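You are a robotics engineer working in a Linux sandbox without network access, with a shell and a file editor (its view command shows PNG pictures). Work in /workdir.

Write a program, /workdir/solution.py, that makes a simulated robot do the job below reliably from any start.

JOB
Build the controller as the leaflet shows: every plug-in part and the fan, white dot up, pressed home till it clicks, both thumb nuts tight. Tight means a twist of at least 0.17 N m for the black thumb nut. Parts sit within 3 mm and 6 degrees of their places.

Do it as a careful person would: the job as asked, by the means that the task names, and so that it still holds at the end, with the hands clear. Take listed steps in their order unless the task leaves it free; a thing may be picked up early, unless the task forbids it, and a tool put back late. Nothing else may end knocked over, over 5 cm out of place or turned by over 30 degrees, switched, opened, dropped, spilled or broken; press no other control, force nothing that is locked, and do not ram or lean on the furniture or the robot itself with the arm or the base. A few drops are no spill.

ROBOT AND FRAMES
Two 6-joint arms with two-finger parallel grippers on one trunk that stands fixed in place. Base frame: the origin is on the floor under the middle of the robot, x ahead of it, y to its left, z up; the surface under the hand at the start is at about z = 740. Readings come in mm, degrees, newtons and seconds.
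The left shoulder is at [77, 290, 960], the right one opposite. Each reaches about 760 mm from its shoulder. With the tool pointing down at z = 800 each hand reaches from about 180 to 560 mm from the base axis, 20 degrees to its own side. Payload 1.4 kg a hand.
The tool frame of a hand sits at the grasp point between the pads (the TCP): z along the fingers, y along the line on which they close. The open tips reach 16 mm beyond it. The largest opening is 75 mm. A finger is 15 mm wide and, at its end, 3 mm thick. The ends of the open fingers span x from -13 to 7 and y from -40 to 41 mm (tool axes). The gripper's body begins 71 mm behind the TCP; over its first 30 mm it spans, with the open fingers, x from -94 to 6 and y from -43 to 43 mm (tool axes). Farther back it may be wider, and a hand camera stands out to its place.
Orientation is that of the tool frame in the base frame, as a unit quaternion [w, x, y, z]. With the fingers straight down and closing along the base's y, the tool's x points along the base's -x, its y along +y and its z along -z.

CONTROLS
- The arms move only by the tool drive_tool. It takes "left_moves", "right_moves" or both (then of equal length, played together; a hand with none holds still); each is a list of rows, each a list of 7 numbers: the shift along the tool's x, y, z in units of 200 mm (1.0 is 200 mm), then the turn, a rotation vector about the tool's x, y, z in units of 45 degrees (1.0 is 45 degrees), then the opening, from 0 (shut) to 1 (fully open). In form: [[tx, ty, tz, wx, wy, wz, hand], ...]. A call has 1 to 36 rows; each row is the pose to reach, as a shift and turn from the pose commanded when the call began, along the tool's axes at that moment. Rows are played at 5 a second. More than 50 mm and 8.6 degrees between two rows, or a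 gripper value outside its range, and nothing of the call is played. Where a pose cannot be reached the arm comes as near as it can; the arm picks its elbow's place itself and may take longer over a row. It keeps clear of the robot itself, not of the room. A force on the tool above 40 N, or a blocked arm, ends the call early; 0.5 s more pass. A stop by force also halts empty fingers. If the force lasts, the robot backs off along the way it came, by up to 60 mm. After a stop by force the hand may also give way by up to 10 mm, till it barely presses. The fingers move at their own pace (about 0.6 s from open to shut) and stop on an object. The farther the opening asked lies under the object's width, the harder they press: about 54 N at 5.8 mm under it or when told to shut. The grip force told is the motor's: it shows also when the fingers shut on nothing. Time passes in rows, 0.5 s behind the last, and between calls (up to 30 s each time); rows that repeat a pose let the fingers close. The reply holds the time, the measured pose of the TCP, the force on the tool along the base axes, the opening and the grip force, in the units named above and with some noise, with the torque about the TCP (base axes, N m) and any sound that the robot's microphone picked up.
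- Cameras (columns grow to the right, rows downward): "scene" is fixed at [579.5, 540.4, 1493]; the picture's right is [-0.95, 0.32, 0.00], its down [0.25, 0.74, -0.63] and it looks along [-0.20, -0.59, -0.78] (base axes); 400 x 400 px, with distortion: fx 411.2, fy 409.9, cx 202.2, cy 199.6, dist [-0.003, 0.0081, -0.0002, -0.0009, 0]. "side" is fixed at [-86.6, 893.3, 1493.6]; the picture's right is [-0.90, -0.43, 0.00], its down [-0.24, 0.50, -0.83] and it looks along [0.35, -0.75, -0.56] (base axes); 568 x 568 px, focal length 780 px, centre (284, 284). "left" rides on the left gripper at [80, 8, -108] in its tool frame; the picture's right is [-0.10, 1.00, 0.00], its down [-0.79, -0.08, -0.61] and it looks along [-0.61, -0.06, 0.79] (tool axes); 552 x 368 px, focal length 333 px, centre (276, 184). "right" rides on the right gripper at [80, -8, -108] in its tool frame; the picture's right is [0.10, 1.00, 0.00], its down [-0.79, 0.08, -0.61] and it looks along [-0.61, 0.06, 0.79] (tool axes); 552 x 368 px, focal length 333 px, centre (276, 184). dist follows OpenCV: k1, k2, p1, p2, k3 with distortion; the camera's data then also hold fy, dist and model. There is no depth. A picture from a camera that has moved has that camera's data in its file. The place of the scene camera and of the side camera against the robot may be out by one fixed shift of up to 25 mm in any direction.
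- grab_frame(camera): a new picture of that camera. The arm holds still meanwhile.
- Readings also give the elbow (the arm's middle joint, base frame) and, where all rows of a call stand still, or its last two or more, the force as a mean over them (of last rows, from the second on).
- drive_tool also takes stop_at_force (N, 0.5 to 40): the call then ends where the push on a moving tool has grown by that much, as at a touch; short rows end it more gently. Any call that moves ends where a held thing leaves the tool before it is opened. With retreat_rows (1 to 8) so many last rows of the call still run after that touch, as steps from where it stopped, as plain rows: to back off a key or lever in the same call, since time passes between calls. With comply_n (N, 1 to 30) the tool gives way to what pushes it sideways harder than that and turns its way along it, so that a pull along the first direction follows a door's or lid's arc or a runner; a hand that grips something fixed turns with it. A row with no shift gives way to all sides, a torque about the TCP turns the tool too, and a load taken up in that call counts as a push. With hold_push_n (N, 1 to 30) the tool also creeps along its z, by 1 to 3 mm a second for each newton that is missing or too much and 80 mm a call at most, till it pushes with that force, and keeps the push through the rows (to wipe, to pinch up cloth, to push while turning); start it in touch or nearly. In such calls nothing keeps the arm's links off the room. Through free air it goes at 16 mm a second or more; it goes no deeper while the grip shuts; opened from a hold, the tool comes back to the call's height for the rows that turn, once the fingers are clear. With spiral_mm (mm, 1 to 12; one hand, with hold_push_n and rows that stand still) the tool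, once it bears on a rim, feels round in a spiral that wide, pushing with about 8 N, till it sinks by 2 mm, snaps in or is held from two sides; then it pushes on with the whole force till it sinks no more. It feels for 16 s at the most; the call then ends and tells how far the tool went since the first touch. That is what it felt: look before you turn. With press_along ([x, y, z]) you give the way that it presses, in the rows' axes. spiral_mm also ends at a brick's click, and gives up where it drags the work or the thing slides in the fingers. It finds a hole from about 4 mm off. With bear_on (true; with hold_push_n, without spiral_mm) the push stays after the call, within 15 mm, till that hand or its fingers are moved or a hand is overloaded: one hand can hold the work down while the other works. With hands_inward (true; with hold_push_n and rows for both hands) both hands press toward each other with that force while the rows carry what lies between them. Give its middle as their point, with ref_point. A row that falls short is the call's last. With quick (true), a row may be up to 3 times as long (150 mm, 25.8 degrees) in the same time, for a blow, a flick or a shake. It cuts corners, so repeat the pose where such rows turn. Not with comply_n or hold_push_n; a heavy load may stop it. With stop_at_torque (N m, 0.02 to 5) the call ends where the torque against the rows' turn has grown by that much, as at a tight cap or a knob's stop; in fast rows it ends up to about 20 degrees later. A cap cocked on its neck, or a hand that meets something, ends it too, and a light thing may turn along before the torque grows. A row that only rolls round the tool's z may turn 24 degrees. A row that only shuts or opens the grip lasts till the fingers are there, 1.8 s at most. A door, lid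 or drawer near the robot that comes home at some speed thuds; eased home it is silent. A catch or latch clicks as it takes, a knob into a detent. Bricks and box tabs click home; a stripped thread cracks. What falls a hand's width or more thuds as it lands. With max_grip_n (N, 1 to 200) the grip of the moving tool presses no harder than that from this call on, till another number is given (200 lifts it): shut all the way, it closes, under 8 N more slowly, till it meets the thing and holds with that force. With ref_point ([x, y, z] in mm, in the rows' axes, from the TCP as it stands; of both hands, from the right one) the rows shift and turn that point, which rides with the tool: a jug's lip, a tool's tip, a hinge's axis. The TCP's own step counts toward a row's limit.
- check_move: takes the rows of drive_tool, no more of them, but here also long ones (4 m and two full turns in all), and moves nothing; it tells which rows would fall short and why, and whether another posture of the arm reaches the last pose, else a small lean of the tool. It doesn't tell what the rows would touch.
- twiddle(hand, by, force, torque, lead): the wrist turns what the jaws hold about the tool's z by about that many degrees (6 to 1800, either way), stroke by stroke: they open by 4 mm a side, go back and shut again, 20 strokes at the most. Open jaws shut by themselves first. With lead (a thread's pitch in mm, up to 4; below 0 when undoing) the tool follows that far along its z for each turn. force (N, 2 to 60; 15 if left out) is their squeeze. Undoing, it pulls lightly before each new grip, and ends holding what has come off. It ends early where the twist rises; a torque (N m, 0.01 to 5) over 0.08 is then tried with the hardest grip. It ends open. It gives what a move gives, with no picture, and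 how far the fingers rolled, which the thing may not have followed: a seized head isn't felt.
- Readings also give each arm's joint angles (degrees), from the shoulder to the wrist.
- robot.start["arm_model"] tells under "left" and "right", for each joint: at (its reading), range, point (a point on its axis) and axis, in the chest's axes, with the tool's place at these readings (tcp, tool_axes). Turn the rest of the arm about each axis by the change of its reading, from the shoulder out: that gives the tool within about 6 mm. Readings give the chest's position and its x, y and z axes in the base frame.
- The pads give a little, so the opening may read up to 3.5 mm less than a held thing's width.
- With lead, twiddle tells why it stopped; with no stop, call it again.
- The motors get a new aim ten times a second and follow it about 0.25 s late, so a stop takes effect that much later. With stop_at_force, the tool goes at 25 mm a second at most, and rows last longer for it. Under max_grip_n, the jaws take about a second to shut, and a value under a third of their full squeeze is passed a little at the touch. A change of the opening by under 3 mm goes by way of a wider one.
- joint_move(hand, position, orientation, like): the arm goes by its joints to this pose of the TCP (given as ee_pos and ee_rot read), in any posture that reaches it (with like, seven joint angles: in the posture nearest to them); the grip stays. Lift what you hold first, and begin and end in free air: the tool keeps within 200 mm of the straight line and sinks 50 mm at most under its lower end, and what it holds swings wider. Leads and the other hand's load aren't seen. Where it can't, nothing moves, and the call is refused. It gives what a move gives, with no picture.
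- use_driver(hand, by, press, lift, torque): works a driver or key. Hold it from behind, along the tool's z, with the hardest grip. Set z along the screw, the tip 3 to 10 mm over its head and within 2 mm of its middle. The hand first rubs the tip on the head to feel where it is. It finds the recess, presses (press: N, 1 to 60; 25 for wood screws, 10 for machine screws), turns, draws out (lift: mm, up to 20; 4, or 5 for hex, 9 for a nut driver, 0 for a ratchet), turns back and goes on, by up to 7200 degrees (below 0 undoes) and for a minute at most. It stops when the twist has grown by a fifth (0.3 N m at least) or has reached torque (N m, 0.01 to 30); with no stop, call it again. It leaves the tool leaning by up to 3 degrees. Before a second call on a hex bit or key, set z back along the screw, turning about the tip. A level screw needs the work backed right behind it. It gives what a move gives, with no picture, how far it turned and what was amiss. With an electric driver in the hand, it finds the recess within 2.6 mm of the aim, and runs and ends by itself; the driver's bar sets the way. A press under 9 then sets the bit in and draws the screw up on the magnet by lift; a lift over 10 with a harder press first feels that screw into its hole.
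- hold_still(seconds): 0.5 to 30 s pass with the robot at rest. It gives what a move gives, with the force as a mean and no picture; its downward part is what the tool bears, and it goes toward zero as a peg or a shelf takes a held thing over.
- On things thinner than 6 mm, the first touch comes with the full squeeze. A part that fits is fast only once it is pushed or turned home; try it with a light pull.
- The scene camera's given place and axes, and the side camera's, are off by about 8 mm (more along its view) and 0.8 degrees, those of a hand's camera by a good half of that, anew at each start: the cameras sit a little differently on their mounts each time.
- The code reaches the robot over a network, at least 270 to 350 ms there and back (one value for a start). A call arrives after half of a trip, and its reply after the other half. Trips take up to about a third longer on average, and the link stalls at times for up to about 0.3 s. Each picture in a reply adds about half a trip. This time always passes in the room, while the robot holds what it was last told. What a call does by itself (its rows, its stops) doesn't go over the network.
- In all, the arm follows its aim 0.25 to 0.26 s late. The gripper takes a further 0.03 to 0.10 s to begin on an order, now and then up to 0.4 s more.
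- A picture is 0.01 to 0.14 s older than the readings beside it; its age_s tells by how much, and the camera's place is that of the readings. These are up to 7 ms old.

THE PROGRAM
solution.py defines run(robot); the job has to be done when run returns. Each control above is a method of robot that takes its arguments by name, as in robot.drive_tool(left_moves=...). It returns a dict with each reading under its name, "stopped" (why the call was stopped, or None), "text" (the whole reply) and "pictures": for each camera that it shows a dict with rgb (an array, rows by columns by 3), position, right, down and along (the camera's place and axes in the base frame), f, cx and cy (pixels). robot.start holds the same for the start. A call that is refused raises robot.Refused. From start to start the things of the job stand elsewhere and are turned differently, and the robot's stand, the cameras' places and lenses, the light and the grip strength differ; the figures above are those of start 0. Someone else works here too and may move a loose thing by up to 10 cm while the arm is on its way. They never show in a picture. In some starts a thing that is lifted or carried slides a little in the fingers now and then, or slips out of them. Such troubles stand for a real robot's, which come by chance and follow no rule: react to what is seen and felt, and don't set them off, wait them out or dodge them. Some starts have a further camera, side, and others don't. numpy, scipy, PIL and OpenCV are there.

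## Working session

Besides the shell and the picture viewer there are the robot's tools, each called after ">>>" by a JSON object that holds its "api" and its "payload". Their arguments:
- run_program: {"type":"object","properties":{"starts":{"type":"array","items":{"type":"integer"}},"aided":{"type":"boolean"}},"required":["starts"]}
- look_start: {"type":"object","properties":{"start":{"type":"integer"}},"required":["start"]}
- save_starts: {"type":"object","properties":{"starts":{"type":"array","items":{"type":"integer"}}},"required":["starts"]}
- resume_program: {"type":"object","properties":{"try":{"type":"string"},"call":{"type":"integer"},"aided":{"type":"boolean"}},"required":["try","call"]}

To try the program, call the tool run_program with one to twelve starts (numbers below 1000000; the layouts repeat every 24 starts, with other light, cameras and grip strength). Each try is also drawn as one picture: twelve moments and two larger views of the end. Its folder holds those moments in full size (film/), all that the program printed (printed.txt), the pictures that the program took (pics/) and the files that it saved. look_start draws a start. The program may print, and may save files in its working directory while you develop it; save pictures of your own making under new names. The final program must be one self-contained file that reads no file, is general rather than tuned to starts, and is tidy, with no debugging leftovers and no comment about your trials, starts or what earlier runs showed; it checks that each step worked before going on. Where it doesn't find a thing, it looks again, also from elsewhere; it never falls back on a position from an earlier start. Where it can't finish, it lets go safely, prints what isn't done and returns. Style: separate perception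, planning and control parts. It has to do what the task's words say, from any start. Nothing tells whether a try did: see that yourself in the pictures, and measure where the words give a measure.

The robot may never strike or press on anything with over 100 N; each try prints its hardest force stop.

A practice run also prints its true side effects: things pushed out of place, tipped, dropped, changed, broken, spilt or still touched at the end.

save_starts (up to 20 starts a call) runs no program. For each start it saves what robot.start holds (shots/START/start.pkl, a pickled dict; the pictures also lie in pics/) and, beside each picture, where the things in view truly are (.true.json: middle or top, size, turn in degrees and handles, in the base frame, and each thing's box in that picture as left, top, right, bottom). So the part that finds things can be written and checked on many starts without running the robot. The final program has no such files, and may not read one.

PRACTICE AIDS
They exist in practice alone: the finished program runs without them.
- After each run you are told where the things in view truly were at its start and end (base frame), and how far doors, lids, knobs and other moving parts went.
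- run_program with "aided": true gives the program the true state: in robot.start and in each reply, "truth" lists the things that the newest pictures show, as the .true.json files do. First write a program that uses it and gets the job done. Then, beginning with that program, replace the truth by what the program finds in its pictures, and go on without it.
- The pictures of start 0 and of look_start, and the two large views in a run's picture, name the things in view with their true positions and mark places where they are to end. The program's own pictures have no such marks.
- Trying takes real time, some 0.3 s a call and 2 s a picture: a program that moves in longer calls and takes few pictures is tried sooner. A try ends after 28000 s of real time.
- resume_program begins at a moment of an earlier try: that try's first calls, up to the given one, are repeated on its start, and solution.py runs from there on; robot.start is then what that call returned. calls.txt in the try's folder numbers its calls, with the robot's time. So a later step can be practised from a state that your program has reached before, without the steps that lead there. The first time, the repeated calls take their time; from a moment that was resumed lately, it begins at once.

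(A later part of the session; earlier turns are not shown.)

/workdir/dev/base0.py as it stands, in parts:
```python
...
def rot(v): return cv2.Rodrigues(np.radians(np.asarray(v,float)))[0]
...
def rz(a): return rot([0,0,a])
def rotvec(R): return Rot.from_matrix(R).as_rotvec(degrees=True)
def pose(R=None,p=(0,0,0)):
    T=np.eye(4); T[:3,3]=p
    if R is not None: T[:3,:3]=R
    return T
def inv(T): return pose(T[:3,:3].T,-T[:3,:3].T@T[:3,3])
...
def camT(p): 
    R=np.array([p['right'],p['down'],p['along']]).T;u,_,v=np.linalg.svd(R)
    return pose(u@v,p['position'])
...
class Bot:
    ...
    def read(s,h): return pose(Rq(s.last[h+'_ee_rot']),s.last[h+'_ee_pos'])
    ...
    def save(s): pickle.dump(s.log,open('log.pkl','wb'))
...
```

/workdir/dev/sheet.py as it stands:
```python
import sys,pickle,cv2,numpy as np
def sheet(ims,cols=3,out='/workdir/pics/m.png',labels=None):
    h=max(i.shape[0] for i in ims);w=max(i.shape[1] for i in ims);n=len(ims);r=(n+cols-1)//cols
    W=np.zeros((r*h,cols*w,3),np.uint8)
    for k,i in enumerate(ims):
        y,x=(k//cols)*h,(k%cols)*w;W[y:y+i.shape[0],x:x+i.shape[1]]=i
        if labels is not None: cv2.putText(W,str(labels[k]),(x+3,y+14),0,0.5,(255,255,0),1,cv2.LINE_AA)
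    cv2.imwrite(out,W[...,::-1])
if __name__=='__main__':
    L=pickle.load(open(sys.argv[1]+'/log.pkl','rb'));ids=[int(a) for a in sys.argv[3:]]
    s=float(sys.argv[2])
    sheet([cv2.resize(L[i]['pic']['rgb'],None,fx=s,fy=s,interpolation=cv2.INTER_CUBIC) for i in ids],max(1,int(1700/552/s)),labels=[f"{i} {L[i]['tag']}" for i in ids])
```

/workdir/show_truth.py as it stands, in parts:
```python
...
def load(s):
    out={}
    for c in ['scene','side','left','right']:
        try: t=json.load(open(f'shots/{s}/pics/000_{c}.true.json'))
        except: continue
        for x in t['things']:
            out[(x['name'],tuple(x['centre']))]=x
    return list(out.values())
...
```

>>> {"api": "run_program", "payload": {"starts": [3,13], "aided": true}}

```text
start 3: the program ran to its end; ended at 201 s after 119 calls; force stops 0; side effects: none; picture: runs/006_start3/film.png
truly, at the start (base frame, mm): grey controller base middle [361.0, -23.0, 788.0], turned -90.0 degrees; green main board middle [501.0, -55.0, 768.0], turned -90.0 degrees; white spacer middle [265.0, 291.0, 762.0], turned 37.0 degrees; white spacer middle [429.0, 250.0, 771.0], turned -31.0 degrees; grey fan bridge middle [327.0, -259.0, 761.0], turned -90.0 degrees; processor module middle [263.0, 202.0, 750.0], turned 148.0 degrees; purple driver module middle [369.0, 144.0, 759.0], turned 156.0 degrees; purple driver module middle [471.0, 254.0, 759.0], turned -124.0 degrees; purple driver module middle [224.0, 146.0, 750.0], turned -116.0 degrees; yellow relay middle [265.0, 77.0, 751.0], turned -149.0 degrees; red fuse middle [559.0, 248.0, 759.0], turned 7.0 degrees; orange terminal middle [203.0, 287.0, 751.0], turned 169.0 degrees; orange terminal middle [302.0, 298.0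, 751.0], turned -23.0 degrees; black thumb nut middle [411.0, -193.0, 756.0], turned -18.0 degrees; black thumb nut middle [402.0, -344.0, 756.0], turned -161.0 degrees; black fan middle [244.0, -126.0, 750.0], turned 107.0 degrees
truly, at the end (base frame, mm): grey controller base middle [361.0, -23.0, 788.0], turned -90.0 degrees; green main board middle [501.0, -55.0, 768.0], turned -90.0 degrees; white spacer middle [265.0, 291.0, 762.0], turned 37.0 degrees; white spacer middle [429.0, 250.0, 771.0], turned -31.0 degrees; grey fan bridge middle [327.0, -259.0, 761.0], turned -90.0 degrees; processor module middle [263.0, 202.0, 750.0], turned 148.0 degrees; purple driver module middle [369.0, 144.0, 759.0], turned 156.0 degrees; purple driver module middle [471.0, 254.0, 759.0], turned -124.0 degrees; purple driver module middle [224.0, 146.0, 750.0], turned -116.0 degrees; yellow relay middle [265.0, 77.0, 751.0], turned -149.0 degrees; red fuse middle [559.0, 248.0, 759.0], turned 7.0 degrees; orange terminal middle [203.0, 287.0, 751.0], turned 169.0 degrees; orange terminal middle [302.0, 298.0, 751.0], turned -23.0 degrees; black thumb nut middle [411.0, -193.0, 756.0], turned -18.0 degrees; black thumb nut middle [402.0, -344.0, 756.0], turned -161.0 degrees; black fan middle [244.0, -126.0, 750.0], turned 107.0 degrees

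start 13: the program ran to its end; ended at 231 s after 132 calls; force stops 0; side effects: none; picture: runs/006_start13/film.png
truly, at the start (base frame, mm): grey controller base middle [361.0, -73.0, 788.0], turned -90.0 degrees; green main board middle [501.0, -105.0, 768.0], turned -90.0 degrees; white spacer middle [270.0, 240.0, 762.0], turned 67.0 degrees; white spacer middle [366.0, 191.0, 771.0], turned 27.0 degrees; grey fan bridge middle [327.0, -309.0, 761.0], turned -90.0 degrees; processor module middle [300.0, 122.0, 758.0], turned -17.0 degrees; purple driver module middle [369.0, 90.0, 759.0], turned 178.0 degrees; purple driver module middle [235.0, 89.0, 750.0], turned -73.0 degrees; purple driver module middle [560.0, 210.0, 759.0], turned -63.0 degrees; yellow relay middle [459.0, 153.0, 760.0], turned 63.0 degrees; red fuse middle [556.0, 168.0, 759.0], turned -58.0 degrees; orange terminal middle [304.0, 260.0, 751.0], turned -66.0 degrees; orange terminal middle [256.0, -44.0, 751.0], turned 84.0 degrees; black thumb nut middle [461.0, -363.0, 756.0], turned 57.0 degrees; black thumb nut middle [416.0, -233.0, 756.0], turned 86.0 degrees; black fan middle [240.0, -213.0, 750.0], turned -148.0 degrees
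truly, at the end (base frame, mm): grey controller base middle [361.0, -73.0, 788.0], turned -90.0 degrees; green main board middle [501.0, -105.0, 768.0], turned -90.0 degrees; white spacer middle [270.0, 240.0, 762.0], turned 67.0 degrees; white spacer middle [366.0, 191.0, 771.0], turned 27.0 degrees; grey fan bridge middle [327.0, -309.0, 761.0], turned -90.0 degrees; processor module middle [300.0, 122.0, 758.0], turned -17.0 degrees; purple driver module middle [369.0, 90.0, 759.0], turned 178.0 degrees; purple driver module middle [235.0, 89.0, 750.0], turned -73.0 degrees; purple driver module middle [560.0, 210.0, 759.0], turned -63.0 degrees; yellow relay middle [459.0, 153.0, 760.0], turned 63.0 degrees; red fuse middle [556.0, 168.0, 759.0], turned -58.0 degrees; orange terminal middle [304.0, 260.0, 751.0], turned -66.0 degrees; orange terminal middle [256.0, -44.0, 751.0], turned 84.0 degrees; black thumb nut middle [461.0, -363.0, 756.0], turned 57.0 degrees; black thumb nut middle [416.0, -233.0, 756.0], turned 86.0 degrees; black fan middle [240.0, -213.0, 750.0], turned -148.0 degrees
```

```bash
cd /workdir; ls runs; ls -l --time-style=full-iso runs/*start3/pics | sed -n '10p;$p';  ls -l --time-style=full-iso runs/*start13/pics | sed -n '10p;$p'
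```

```text
002_start1
004_start0
005_start0
006_start13
006_start3
-rw-r--r-- 1 agent agent    199 1970-01-01 00:00:00.000000000 +0000 004_right.json
-rw-r--r-- 1 agent agent 299272 1970-01-01 00:00:00.000000000 +0000 145_left.png
-rw-r--r-- 1 agent agent    196 1970-01-01 00:00:00.000000000 +0000 005_right.json
-rw-r--r-- 1 agent agent 264760 1970-01-01 00:00:00.000000000 +0000 162_left.png
```

```bash
cd /workdir; cat > dev/m1.py <<'E'
import sys;sys.path.insert(0,'/workdir/dev')
from base0 import *
from sheet import sheet
from scipy.optimize import least_squares,minimize
from scipy.ndimage import map_coordinates
K=np.array([[333,0,275.5],[0,333,183.5],[0,0,1.]])
def proj(C,P):
    X=(P-C[:3,3])@C[:3,:3];return X[:,:2]/X[:,2:]*333+K[:2,2]
def ortho(im,C,O,z,ext,s):
    # O object pose; image x = object x, image y = -object y
    xs=np.arange(-ext[0]*s,ext[0]*s+1)/s;ys=-np.arange(-ext[1]*s,ext[1]*s+1)/s
    X,Y=np.meshgrid(xs,ys);P=np.c_[X.ravel(),Y.ravel(),np.full(X.size,z)]@O[:3,:3].T+O[:3,3]
    uv=proj(C,P).reshape(*X.shape,2).astype(np.float32)
    return cv2.remap(im,uv[...,0],uv[...,1],cv2.INTER_CUBIC)
if __name__=='__main__':
    L=pickle.load(open('runs/006_start3/log.pkl','rb'))
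    O=pose(rz(-90),[501,-55,757])
    ims=[]
    for i,l in enumerate(L):
        if l['tag']=='board':
            im=l['pic']['rgb'].copy();C=camT(l['pic'])
            P=np.array([[102,56,1.6,1],[102,-56,1.6,1],[-102,-56,1.6,1],[-102,56,1.6,1]])@O.T
            cv2.polylines(im,[proj(C,P[:,:3]).astype(np.int32)],True,(255,0,0));cv2.putText(im,str(i),(5,360),0,1,(255,255,0));ims.append(im)
    sheet([cv2.resize(i,None,fx=.75,fy=.75,interpolation=cv2.INTER_AREA) for i in ims[:16]],4)
E
python3 dev/m1.py
```

```text
(no output)
```

View /workdir/pics/m.png

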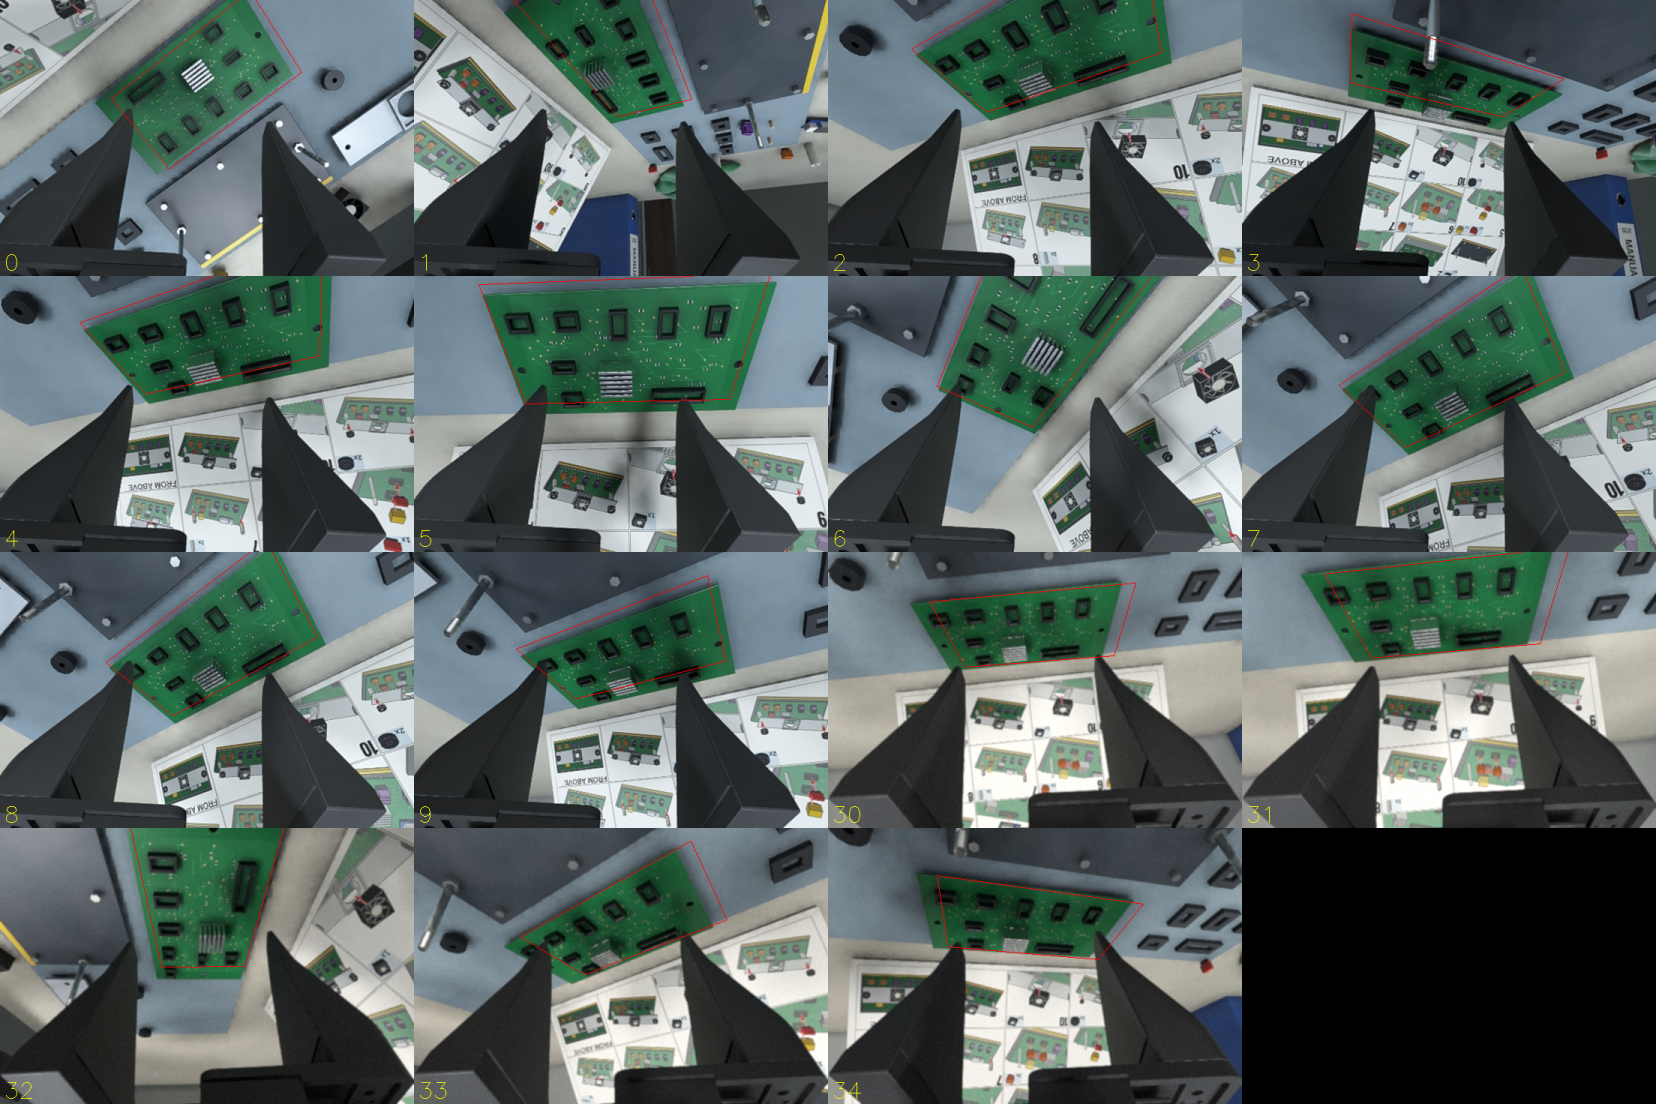

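```bash
cd /workdir; cat > dev/m2.py <<'E'
from m1 import *
def fit_rect(im,C,O,hx,hy,z,ch,rs=(30,20,10,5,3,2)):
    pts=[];out=[]
    for t in np.linspace(-.95,.95,40):
        pts+=[[hx*t,hy,z],[hx*t,-hy,z],[hx,hy*t,z],[-hx,hy*t,z]];out+=[[0,1,0],[0,-1,0],[1,0,0],[-1,0,0]]
    P=np.array(pts)@O[:3,:3].T+O[:3,3];o=np.array(out)@O[:3,:3].T;t=np.cross(o,[0,0,1])
    C0=C.copy()
    for r in rs:
        u=proj(C,P);d=proj(C,P+t)-u;n=np.c_[d[:,1],-d[:,0]];n/=np.linalg.norm(n,axis=1)[:,None];n*=np.sign(((proj(C,P+o)-u)*n).sum(1))[:,None]
        s=np.arange(-r,r+.01,.25);S=u[:,None]+s[None,:,None]*n[:,None]
        f=lambda S:map_coordinates(ch,[S[...,1],S[...,0]],order=1,cval=np.nan)
        g=f(S-.7*n[:,None])-f(S+.7*n[:,None]);g=np.nan_to_num(g);k=g.argmax(1);ok=(g.max(1)>12)&(f(u+s[k][:,None]*n+4*n).clip(-99,99)<15)&(map_coordinates(im.mean(2),(u+(s[k][:,None]+4)*n).T[::-1],order=1)>60)
        tg=u+s[k][:,None]*n
        def res(x):
            Cx=C@pose(rot(x[:3]),x[3:]);D=inv(C0)@Cx
            return np.r_[((proj(Cx,P)-tg)*n).sum(1)[ok]/max(r/6,.3),D[:3,3]/20,rotvec(D[:3,:3])/4]
        x=least_squares(res,np.zeros(6),loss='cauchy').x;C=C@pose(rot(x[:3]),x[3:])
    return C
def grid(im,ext,s):
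    im=im.copy()
    for x in range(-int(ext[0]//10)*10,int(ext[0])+1,10):
        X=int((x+ext[0])*s);im[::6,X]=(255,255,0);cv2.putText(im,str(x),(X-12,12),0,.4,(255,0,0))
    for y in range(-int(ext[1]//10)*10,int(ext[1])+1,10):
        Y=int((ext[1]-y)*s);im[Y,::6]=(255,255,0);cv2.putText(im,str(y),(0,Y+4),0,.4,(255,0,0))
    return im
if __name__=='__main__':
    L=pickle.load(open('runs/006_start3/log.pkl','rb'))
    O=pose(rz(-90),[501,-55,757]);ims=[]
    for i in (0,5):
        l=L[i];im=l['pic']['rgb'];f=im.astype(np.float32);ch=f[...,1]-(f[...,0]+f[...,2])/2
        C=fit_rect(im,camT(l['pic']),O,102,56,1.6,ch)
        D=inv(camT(l['pic']))@C;print(D[:3,3],rotvec(D[:3,:3]),(inv(O)@C)[:3,3])
        o=ortho(im,C,O,1.6+(6 if i==0 else 0),(106,60),7)
        ims.append(grid((255*(o/255.)**.65).astype(np.uint8),(106,60),7))
    sheet(ims,1)
E
cd /workdir; PYTHONPATH=dev python3 dev/m2.py
```

```text
Traceback (most recent call last):
  File "/workdir/dev/m2.py", line 1, in <module>
    from m1 import *
  File "/workdir/dev/m1.py", line 2, in <module>
    from base0 import *
  File "/workdir/dev/base0.py", line 1, in <module>
    import numpy as np, pickle, time, cv2
ModuleNotFoundError: No module named 'cv2'
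```

View /workdir/pics/m.png

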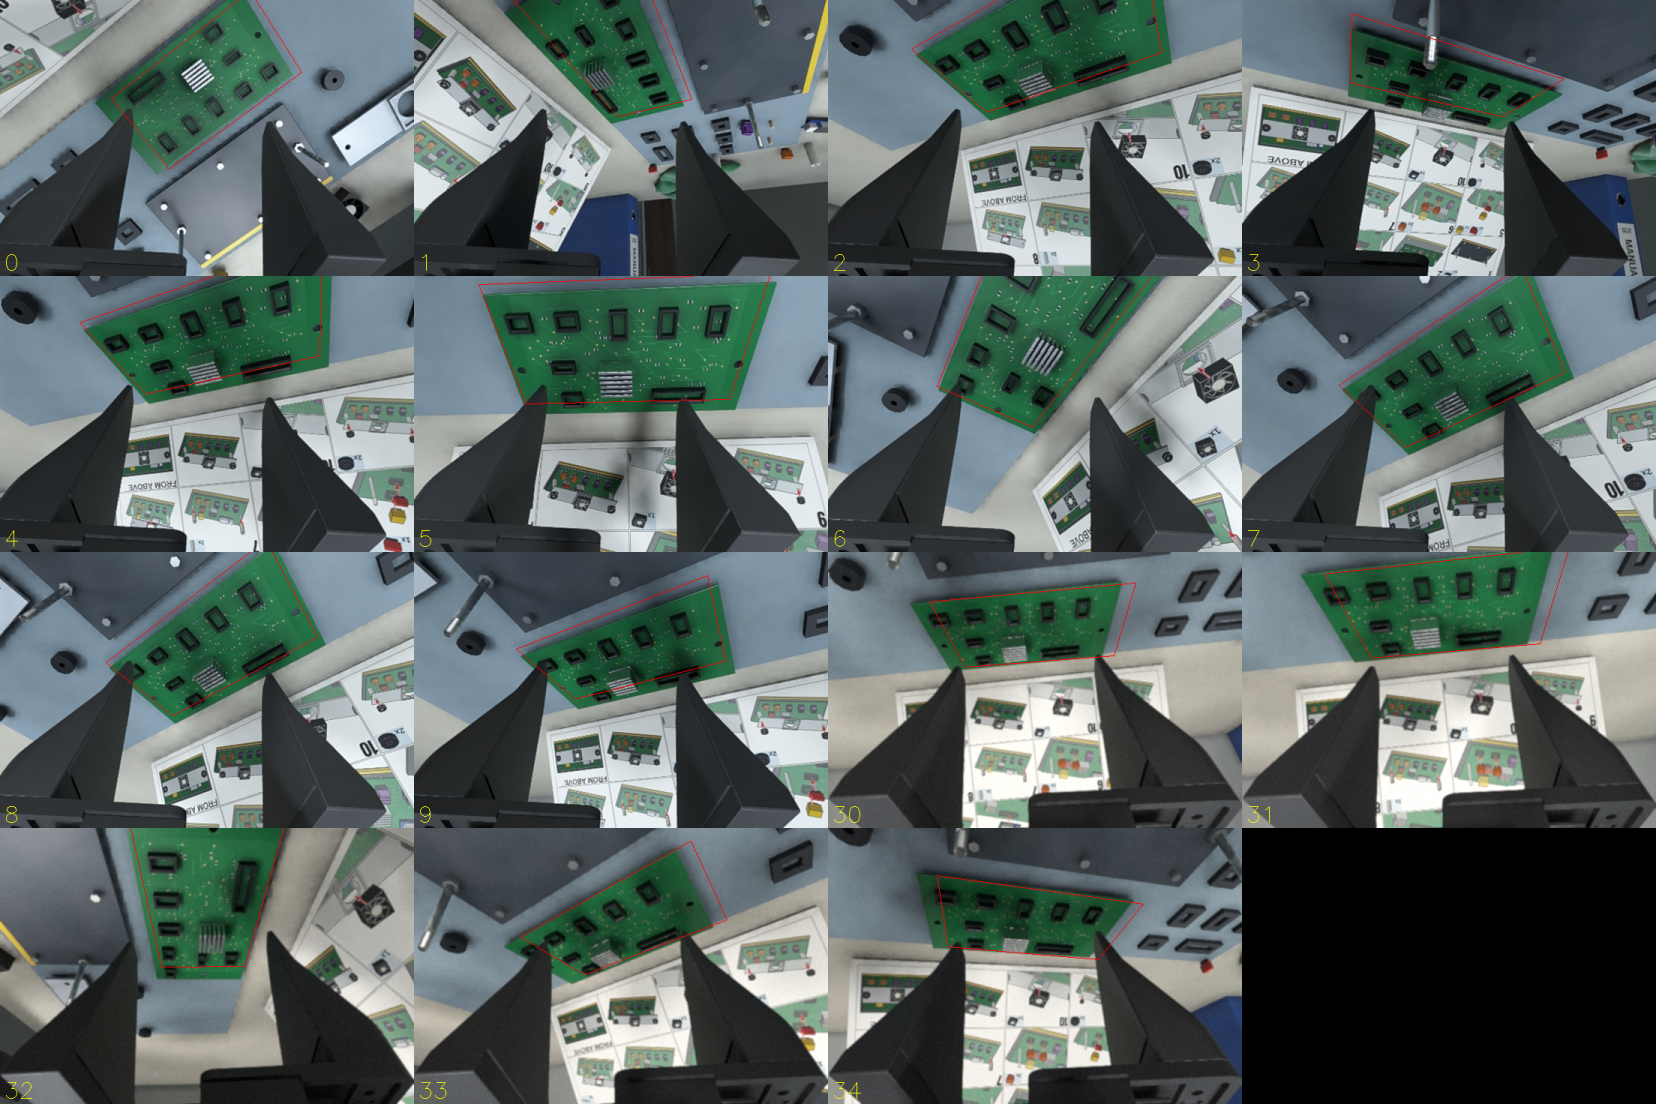

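```bash
cd /workdir; rm -f pics/m.png; python3 dev/m2.py
```

```text
[  5.35 -11.99   9.85] [-1.24  1.63  0.19] [ -1.08  11.74 297.77]
[-2.65 -0.82  5.21] [ 2.22 -0.12  0.01] [  -1.86 -102.87  189.17]
```

View /workdir/pics/m.png

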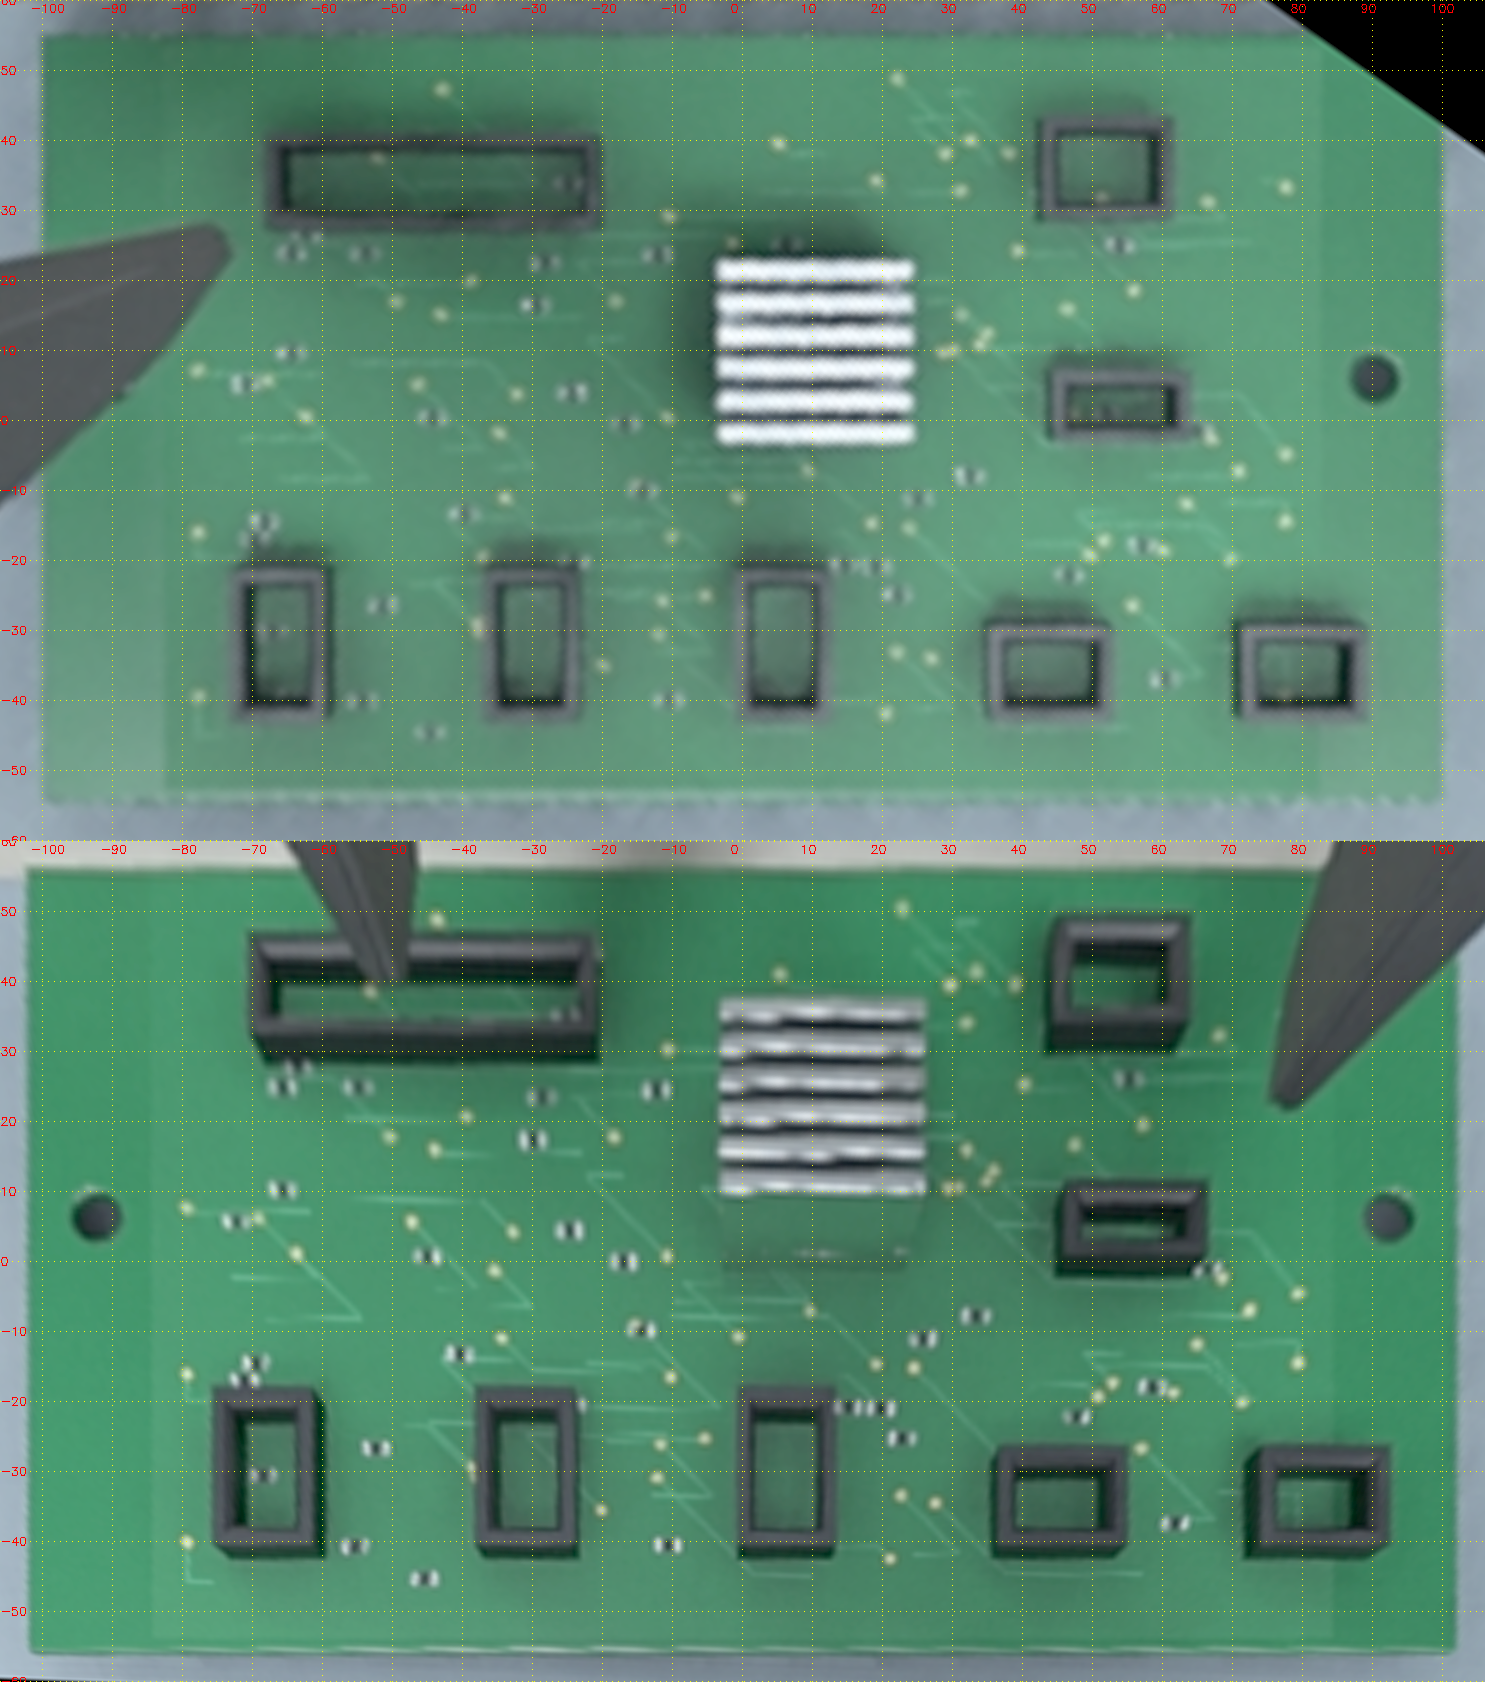

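```bash
cd /workdir; cat > dev/src/00_head.py <<'E'
"""Builds the sorter controller as its leaflet shows.

Layout of this file: geometry, the arms' kinematics, shapes of the things, perception, planning, control, the job.
Lengths are in mm and angles in degrees; a pose is a 4 x 4 matrix.
"""
import itertools

import cv2
import numpy as np
from scipy.optimize import least_squares

E
cat > dev/src/10_geometry.py <<'E'
# ======================================================================================================================
# Geometry
# ======================================================================================================================

RAD = np.pi / 180
UP = np.array([0.0, 0.0, 1.0])


def rot(vector):
    return cv2.Rodrigues(np.asarray(vector, float) * RAD)[0]


def rx(angle):
    return rot([angle, 0, 0])


def ry(angle):
    return rot([0, angle, 0])


def rz(angle):
    return rot([0, 0, angle])


def rotvec(R):
    v = np.array([R[2, 1] - R[1, 2], R[0, 2] - R[2, 0], R[1, 0] - R[0, 1]]) / 2
    s, c = np.linalg.norm(v), (np.trace(R) - 1) / 2
    if s < 1e-4:
        return v / RAD if c > 0 else cv2.Rodrigues(np.ascontiguousarray(R))[0].ravel() / RAD
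    return v * (np.arctan2(s, c) / s / RAD)


def pose(R=None, p=(0, 0, 0)):
    T = np.eye(4)
    T[:3, 3] = p
    if R is not None:
        T[:3, :3] = R
    return T


def shift(x=0.0, y=0.0, z=0.0):
    return pose(None, (x, y, z))


def flat(x, y, z, yaw):
    return pose(rz(yaw), (x, y, z))


def inv(T):
    return pose(T[:3, :3].T, -T[:3, :3].T @ T[:3, 3])


def apply(T, points):
    return np.asarray(points, float) @ T[:3, :3].T + T[:3, 3]


def twist(T):
    """Shift and rotation vector of a pose, as six numbers."""
    return np.r_[T[:3, 3], rotvec(T[:3, :3])]


def untwist(x):
    return pose(rot(x[3:]), x[:3])


def skew(v):
    return np.array([[0, -v[2], v[1]], [v[2], 0, -v[0]], [-v[1], v[0], 0]])


def adjoint(T):
    """Carries a small twist from the frame T into the frame in which T is given."""
    A = np.zeros((6, 6))
    A[:3, :3] = A[3:, 3:] = T[:3, :3]
    A[:3, 3:] = skew(T[:3, 3]) @ T[:3, :3] * RAD
    return A


def unit(v):
    v = np.asarray(v, float)
    return v / np.maximum(np.linalg.norm(v, axis=-1, keepdims=True), 1e-12)


def wrap(angle, period=360.0):
    return (angle + period / 2) % period - period / 2


def yaw_of(T):
    return np.arctan2(T[1, 0], T[0, 0]) / RAD


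def angle_between(a, b):
    return np.arccos(np.clip(unit(a) @ unit(b), -1, 1)) / RAD


def turn_onto(a, b):
    """The shortest rotation that takes direction a to direction b."""
    axis = np.cross(a, b)
    if np.linalg.norm(axis) < 1e-9:
        axis = np.cross(a, [0.3, 0.5, 0.8])
    return rot(unit(axis) * angle_between(a, b))


def blend(A, B, share):
    return pose(A[:3, :3] @ rot(share * rotvec(A[:3, :3].T @ B[:3, :3])), A[:3, 3] + share * (B[:3, 3] - A[:3, 3]))


def from_quaternion(q):
    w, x, y, z = unit(q)
    return np.eye(3) + 2 * w * skew([x, y, z]) + 2 * skew([x, y, z]) @ skew([x, y, z])


class Solid:
    """A convex solid spanned by two matching rings of corners."""

    def __init__(self, ring_a, ring_b, stuff):
        n = len(ring_a)
        self.stuff = stuff
        self.corners = np.array([*ring_a, *ring_b], float)
        faces = [list(range(n)), list(range(n, 2 * n))] + [[i, (i + 1) % n, n + (i + 1) % n, n + i] for i in range(n)]
        middle = self.corners.mean(0)
        self.planes = []
        for face in faces:
            ring = self.corners[face]
            normal = unit(np.cross(ring, np.roll(ring, -1, 0)).sum(0))
            normal *= np.sign(normal @ (ring.mean(0) - middle))
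            self.planes.append([*normal, (ring @ normal).max()])
        self.edges = []
        for i in range(n):
            j = (i + 1) % n
            self.edges += [(i, j, 0, 2 + i), (n + i, n + j, 1, 2 + i), (j, n + j, 2 + i, 2 + j)]


def prism(outline, z0, z1, stuff):
    return Solid([(x, y, z0) for x, y in outline], [(x, y, z1) for x, y in outline], stuff)


def box(x, y, length, width, z0, z1, stuff):
    return prism([(x + i * length / 2, y + j * width / 2) for i, j in ((1, 1), (-1, 1), (-1, -1), (1, -1))], z0, z1, stuff)


def rod(x, y, diameter, z0, z1, stuff, sides=16, turn=0.0):
    angles = np.arange(sides) * 2 * np.pi / sides + turn * RAD
    return prism(np.c_[x + diameter / 2 * np.cos(angles), y + diameter / 2 * np.sin(angles)], z0, z1, stuff)


def walls(x, y, length, width, thickness, z0, z1, stuff, funnel=0.0):
    """Four walls round an opening; their tops slope inward by the depth of the funnel."""
    section = ((0, z0), (thickness, z0), (thickness, z1 - funnel), (0, z1))
    solids = []
    for s in (1, -1):
        solids.append(Solid(*[[(x + e * length / 2, y + s * (width / 2 - d), z) for d, z in section] for e in (1, -1)], stuff))
        solids.append(Solid(*[[(x + s * (length / 2 - d), y + e * width / 2, z) for d, z in section] for e in (1, -1)], stuff))
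    return solids


class Shape:
    """A rigid thing made of convex solids."""

    def __init__(self, solids):
        self.solids = solids
        self.stuff = np.array([s.stuff for s in solids] + [OTHER])
        self.corners = np.vstack([s.corners for s in solids])
        self.planes = np.vstack([s.planes for s in solids])
        self.first_plane = np.cumsum([0] + [len(s.planes) for s in solids])[:-1]
        first_corner = np.cumsum([0] + [len(s.corners) for s in solids])
        self.edges = np.vstack([np.array(s.edges) + [c, c, p, p] for s, c, p in zip(solids, first_corner, self.first_plane)])
        self.edge_owner = np.concatenate([np.full(len(s.edges), k) for k, s in enumerate(solids)])
        self.low, self.high = self.corners.min(0), self.corners.max(0)
        self.middle = (self.low + self.high) / 2

    def cast(self, origin, rays):
        """For each ray from the origin: the solid that it hits first (-1 for none), and at which multiple of the ray."""
        slope = (self.planes[:, :3] @ rays.T).astype(np.float32)
        slope[np.abs(slope) < 1e-9] = 1e-9
        t = (self.planes[:, 3] - self.planes[:, :3] @ origin).astype(np.float32)[:, None] / slope
        enter = np.maximum.reduceat(np.where(slope < 0, t, -np.inf), self.first_plane)
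        leave = np.minimum.reduceat(np.where(slope > 0, t, np.inf), self.first_plane)
        enter[(enter > leave) | (enter < 0)] = np.inf
        depth = enter.min(0)
        return np.where(np.isfinite(depth), enter.argmin(0), -1), depth

    def distance(self, points):
        """A lower bound of each point's distance from the shape; below zero inside."""
        return np.maximum.reduceat(self.planes[:, :3] @ points.T - self.planes[:, 3:], self.first_plane).min(0)


E
cat > dev/src/20_arm.py <<'E'
# ======================================================================================================================
# The arms' kinematics
# ======================================================================================================================

HANDS = ('left', 'right')
SIDE = {'left': 1, 'right': -1}
DOWN = np.diag([-1.0, 1.0, -1.0])
SQUARE_POSTURE = np.array([0, 0, 90, 90, 90, 0.0])
JOINT_LOW = np.array([-148, -88, 2, -88, 2, -118.0])
JOINT_HIGH = np.array([173, 118, 175, 88, 178, 118.0])
WRIST_IN_TOOL = np.array([-44.0, 0.0, -166.3])
UPPER_ARM, FOREARM, WRIST_LINK = 264.0, np.array([245.0, 0.0, 60.0]), 74.0


def joint_axes(hand):
    s = SIDE[hand]
    return np.array([[0, 0, -s], [0, 1, 0], [0, 1, 0], [0, 1, 0], [s, 0, 0], [0, 0, s]], float)


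def link_frames(hand, joints):
    """The frames behind the six joints, and last the tool's."""
    offsets = ([60, 300 * SIDE[hand], 960], [20, 0, 0], [0, 0, UPPER_ARM], FOREARM, [0, 0, -WRIST_LINK], [0, 0, 0])
    T, frames = np.eye(4), []
    for axis, offset, angle in zip(joint_axes(hand), offsets, joints - SQUARE_POSTURE):
        T = T @ pose(rot(axis * angle), offset)
        frames.append(T)
    return frames + [T @ pose(DOWN, -DOWN @ WRIST_IN_TOOL)]


def tool_pose(hand, joints):
    return link_frames(hand, joints)[-1]


def joints_for(hand, T):
    """The joint angles (elbow up) that put the tool at T, whatever their limits; None if it is too far."""
    s = SIDE[hand]
    wrist = T[:3, 3] + T[:3, :3] @ WRIST_IN_TOOL - [60, 300 * s, 960]
    heading = np.arctan2(wrist[1], wrist[0]) / RAD
    M = rz(-heading) @ T[:3, :3] @ DOWN
    pitch, swing, roll = np.arctan2(M[0, 2], M[2, 2]), np.arcsin(np.clip(-M[1, 2], -1, 1)), np.arctan2(M[1, 0], M[1, 1])
    out = np.hypot(wrist[0], wrist[1]) - 20 + WRIST_LINK * np.sin(pitch)
    rise = wrist[2] + WRIST_LINK * np.cos(pitch)
    span, forearm = np.hypot(out, rise), np.linalg.norm(FOREARM)
    if not 40 < span < UPPER_ARM + forearm - 0.5:
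        return None
    shoulder = np.arctan2(out, rise) - np.arccos((UPPER_ARM ** 2 + span ** 2 - forearm ** 2) / (2 * UPPER_ARM * span))
    elbow = np.arccos((span ** 2 - UPPER_ARM ** 2 - forearm ** 2) / (2 * UPPER_ARM * forearm)) - np.arctan2(FOREARM[0], FOREARM[2])
    return SQUARE_POSTURE + np.array([-s * heading * RAD, shoulder, elbow, pitch - shoulder - elbow, s * swing, s * roll]) / RAD


def camera_mount(hand):
    """The hand camera's nominal pose in the tool frame."""
    along = unit([-0.6095, -0.0595 * SIDE[hand], 0.7905])
    right = unit([-along[1] / along[0], 1, 0])
    return pose(np.array([right, np.cross(along, right), along]).T, [79.7, 7.8 * SIDE[hand], -107.8])


E
cat > dev/src/30_shapes.py <<'E'
OTHER, GREEN, BLACK, GREY, METAL, WHITE, YELLOW, ORANGE, RED, PURPLE, BLUE, HOLE = range(12)
E
cat > dev/src/40_edges.py <<'E'
# ======================================================================================================================
# Perception: fitting shapes to the edges in pictures
# ======================================================================================================================

HUES = {GREEN: (-0.65, 1, -0.35), YELLOW: (0.6, 0.4, -1), ORANGE: (1, -0.3, -0.7), RED: (1, -0.6, -0.4),
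        PURPLE: (0.45, -1, 0.55), BLUE: (-0.6, -0.4, 1)}
LIGHTNESS = {BLACK: 0, HOLE: 0, GREY: 1, OTHER: 2, WHITE: 3}


def contrast_table():
    """For the stuffs inside and outside of an edge: the colour direction in which the inside exceeds the outside.

    A row of zeros stands for an edge of unknown sign."""
    table = np.zeros((12, 12, 3))
    for inside, outside in itertools.permutations(range(12), 2):
        if inside in HUES or outside in HUES:
            table[inside, outside] = unit(np.subtract(HUES.get(inside, (0, 0, 0)), HUES.get(outside, (0, 0, 0))))
        elif inside in LIGHTNESS and outside in LIGHTNESS:
            table[inside, outside] = np.sign(LIGHTNESS[inside] - LIGHTNESS[outside]) / 3
    return table


CONTRAST = contrast_table()


def sample(image, pixels):
    pixels = np.asarray(pixels, np.float32)
    grid = pixels.reshape(len(pixels), -1, 2)
    found = cv2.remap(image, grid[..., 0], grid[..., 1], cv2.INTER_LINEAR, borderMode=cv2.BORDER_REPLICATE)
    return found.reshape(pixels.shape[:-1] + image.shape[2:])


class Picture:
    """One picture of a hand's camera. `free` is 1 where it shows the room and not the hand."""

    def __init__(self, data):
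        self.rgb = np.asarray(data['rgb'], np.float32)
        self.smooth = cv2.GaussianBlur(self.rgb, (0, 0), 0.6)
        self.f = float(data['f'])
        self.centre = np.array([data['cx'], data['cy']]) - 0.5
        self.height, self.width = self.rgb.shape[:2]
        self.free = np.ones((self.height, self.width), np.float32)

    def project(self, points):
        points = np.asarray(points)
        return points[..., :2] / np.maximum(points[..., 2:], 1.0) * self.f + self.centre

    def rays(self, pixels):
        pixels = np.asarray(pixels, float)
        return np.concatenate([(pixels - self.centre) / self.f, np.ones(pixels.shape[:-1] + (1,))], -1)

    def shows(self, pixels, border=2):
        pixels = np.asarray(pixels)
        inside = (pixels > border).all(-1) & (pixels < [self.width - 1 - border, self.height - 1 - border]).all(-1)
        return inside & (sample(self.free, pixels) > 0.99) if len(pixels) else inside


class Outline:
    """Points on those edges of a shape that a picture should show if the shape is at X in the camera's frame.

    `others` are (shape, pose in the camera's frame) of things that may hide it or lie behind it."""

    def __init__(self, picture, shape, X, others=(), spacing=3.0, creases=False, margin=1.6):
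        self.picture = picture
        eye = inv(X)[:3, 3]
        facing = shape.planes[:, :3] @ eye > shape.planes[:, 3]
        a, b, f, g = shape.edges.T
        crease = facing[f] & facing[g] & ((shape.planes[f, :3] * shape.planes[g, :3]).sum(1) < 0.3) & creases
        corners = apply(X, shape.corners)
        pixels = picture.project(corners)
        chosen = np.flatnonzero(((facing[f] != facing[g]) | crease) & (corners[a, 2] > 30) & (corners[b, 2] > 30))
        lengths = np.minimum(np.linalg.norm(pixels[a[chosen]] - pixels[b[chosen]], axis=1), 900)
        counts = np.diff(np.round(np.r_[0, np.cumsum(lengths)] / spacing)).astype(int)
        edge = np.repeat(chosen, counts)
        share = (np.arange(len(edge)) - np.repeat(np.cumsum(counts) - counts, counts) + 0.5) / np.repeat(counts, counts)
        points = shape.corners[a[edge]] + share[:, None] * (shape.corners[b[edge]] - shape.corners[a[edge]])
        at = picture.project(apply(X, points))
        seen = picture.shows(at)
        edge, share, points, at = edge[seen], share[seen], points[seen], at[seen]
        normal = unit(pixels[b[edge]] - pixels[a[edge]])[:, ::-1] * [1, -1]
        depth = apply(X, points)[:, 2]
        owner = shape.edge_owner[edge]

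        def hit(offset):
            rays = picture.rays(at + offset * normal)
            solid, reach = shape.cast(eye, rays @ X[:3, :3])
            stuff = shape.stuff[solid]
            for other, Y in others:
                solid_2, reach_2 = other.cast(inv(Y)[:3, 3], rays @ Y[:3, :3])
                nearer = reach_2 < reach
                solid, stuff = np.where(nearer, -2, solid), np.where(nearer, other.stuff[solid_2], stuff)
                reach = np.minimum(reach, reach_2)
            return solid, stuff, reach

        (solid_m, stuff_m, reach_m), (solid_p, stuff_p, reach_p) = hit(-0.1), hit(0.1)
        own_m = (solid_m == owner) & (np.abs(reach_m - depth) < 1.5)
        own_p = (solid_p == owner) & (np.abs(reach_p - depth) < 1.5)
        good = np.where(crease[edge], own_m & own_p, (own_m | own_p) & (stuff_m != stuff_p))
        good &= (hit(-margin)[1] == stuff_m) & (hit(margin)[1] == stuff_p)
        flip = own_p & ~own_m
        self.edge, self.share, self.points = edge[good], share[good], points[good]
        self.along = unit(shape.corners[b[edge]] - shape.corners[a[edge]])[good] * np.where(flip, -1, 1)[good, None]
        self.inside, self.outside = np.where(flip, stuff_p, stuff_m)[good], np.where(flip, stuff_m, stuff_p)[good]

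    def locate(self, X):
        """The points in the camera's frame, their pixels, and the outward normals in the picture."""
        points = apply(X, self.points)
        at = self.picture.project(points)
        ahead = self.picture.project(points + self.along @ X[:3, :3].T)
        return points, at, unit(ahead - at)[:, ::-1] * [1, -1]

    def search(self, X, reach):
        """Looks for each point's edge within `reach` pixels; keeps where it was found and how far it is to be trusted."""
        _, at, normal = self.locate(X)
        if not len(at):
            self.found, self.normal, self.trust = at, normal, np.zeros(0)
            return
        steps = np.arange(-reach - 1.5, reach + 1.51, 0.5)
        line = at[:, None] + steps[None, :, None] * normal[:, None]
        side = (normal[:, ::-1] * [1, -1])[:, None] * 0.8
        profile = (sample(self.picture.smooth, line - side) + sample(self.picture.smooth, line + side)) / 2
        drop = profile[:, :-4] - profile[:, 4:]
        direction = CONTRAST[self.inside, self.outside]
        signed = np.abs(direction).sum(1) > 0
        response = np.where(signed[:, None], (drop * direction[:, None]).sum(2), np.linalg.norm(drop, axis=2) / np.sqrt(3))
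        middle, offsets = response[:, 1:-1], steps[3:-3]
        peaks = (middle >= response[:, :-2]) & (middle > response[:, 2:]) & self.picture.shows(line[:, 3:-3])
        strength = np.where(peaks, np.maximum(middle, 0), 0)
        k = (np.sqrt(strength) * np.exp(-0.5 * (offsets / reach) ** 2)).argmax(1)
        rows = np.arange(len(k))
        before, peak, after = response[rows, k], response[rows, k + 1], response[rows, k + 2]
        fine = np.clip(0.25 * (before - after) / np.minimum(before - 2 * peak + after, -1e-6), -0.5, 0.5)
        self.found, self.normal = at + (offsets[k] + fine)[:, None] * normal, normal
        self.trust = np.clip((strength[rows, k] - 3) / 12, 0, 1)

    def misfit(self, X):
        """Each point's distance from its edge in pixels, and its change with a twist of the shape in its own frame."""
        points = apply(X, self.points)
        error = ((self.picture.project(points) - self.found) * self.normal).sum(1)
        pull = np.c_[self.normal, -(self.normal * points[:, :2]).sum(1) / points[:, 2]] * (self.picture.f / points[:, 2:])
        pull = pull @ X[:3, :3]
        return error, np.c_[pull, np.cross(self.points, pull) * RAD]

    def equations(self, X, scale):
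        """Robust normal equations for that twist."""
        error, J = self.misfit(X)
        weight = self.trust / (1 + (error / scale) ** 2) ** 2 / max(scale, 1.0) ** 2
        return (J * weight[:, None]).T @ J, -(J * weight[:, None]).T @ error

    def support(self, X, tolerance=0.8):
        """The share of the points that lie on an edge."""
        if not len(self.points):
            return 0.0
        return float(np.mean(np.minimum(3 * self.trust, 1) * np.exp(-0.5 * (self.misfit(X)[0] / tolerance) ** 2)))


def fit_shape(picture, shape, X, prior, others=(), reaches=(8, 5, 3, 2, 2), spacing=3.0, creases=False):
    """Refines the pose X of a shape in the camera's frame. `prior` is the covariance of X's twist in its own frame.

    Returns the pose, the information that the picture gives about it, and the outline."""
    start, stiffness = X, np.linalg.inv(prior)
    for reach in reaches:
        outline = Outline(picture, shape, X, others, spacing, creases)
        outline.search(X, reach)
        for scale in (reach, reach / 2, reach / 3):
            H, g = outline.equations(X, scale)
            X = X @ untwist(np.linalg.solve(H + stiffness, g - stiffness @ twist(inv(start) @ X)))
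    return X, H, outline


E
cat > dev/lib.py <<'E'
import glob,sys,pickle,time
for _f in sorted(glob.glob('/workdir/dev/src/*.py')): exec(compile(open(_f).read(),_f,'exec'))
from sheet import sheet
np.set_printoptions(precision=2,suppress=True,linewidth=170)
def camT(p):
    R=np.array([p['right'],p['down'],p['along']]).T;u,_,v=np.linalg.svd(R)
    return pose(u@v,p['position'])
def zoom(pic,outs,Xs,s=3,pad=12,bb=None,gamma=.7,size=None):
    ats=[o.locate(X)[1] for o,X in zip(outs,Xs)]
    if bb is None:
        al=np.vstack(ats);lo=np.maximum(al.min(0)-pad,0).astype(int);hi=np.minimum(al.max(0)+pad,[551,367]).astype(int)
    else: lo,hi=np.array(bb[:2]).astype(int).clip(0),np.array(bb[2:]).astype(int)
    im=(255*(pic.rgb[lo[1]:hi[1],lo[0]:hi[0]].clip(0,255)/255)**gamma).astype(np.uint8)
    if size: s=min(size[0]/im.shape[1],size[1]/im.shape[0])
    im=cv2.resize(im,None,fx=s,fy=s,interpolation=cv2.INTER_CUBIC)
    for o,X,at in zip(outs,Xs,ats):
        e=np.abs(o.misfit(X)[0]) if hasattr(o,'found') else np.zeros(len(at));t=o.trust if hasattr(o,'found') else np.ones(len(at))
        for p,ee,tt in zip(at,e,t):
            cv2.circle(im,tuple(int(v) for v in ((p-lo+.5)*s-.5)*16),16,(255,255,0) if ee<.6 and tt>.1 else (255,0,0),-1,cv2.LINE_AA,4)
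    return im
E
cat > dev/m3.py <<'E'
from lib import *
# finger masks: darkest persistent region
for run in('005_start0','006_start3','006_start13'):
    L=pickle.load(open(f'runs/{run}/log.pkl','rb'))
    for h in HANDS:
        A=np.array([l['pic']['rgb'] for l in L if l['cam']==h]).astype(np.float32)
        m=(A.max(3).max(0)<110)|(np.percentile(A.mean(3),80,axis=0)<75)
        m=cv2.morphologyEx(m.astype(np.uint8),cv2.MORPH_OPEN,np.ones((3,3)));m[300:]=1
        np.save(f'dev/mask_{run}_{h}.npy',1-cv2.dilate(m,np.ones((7,7))))
import m1
from m2 import grid,fit_rect
L=pickle.load(open('runs/006_start3/log.pkl','rb'))
ims=[]
for i in range(10,20): ims.append(L[i]['pic']['rgb']*(0.6+0.4*np.load('dev/mask_006_start3_right.npy')[...,None]))
sheet([cv2.resize(i.astype(np.uint8),None,fx=.6,fy=.6,interpolation=cv2.INTER_AREA) for i in ims],5,labels=range(10,20))
E
rm -f pics/m.png; python3 dev/m3.py
```

```text
(no output)
```

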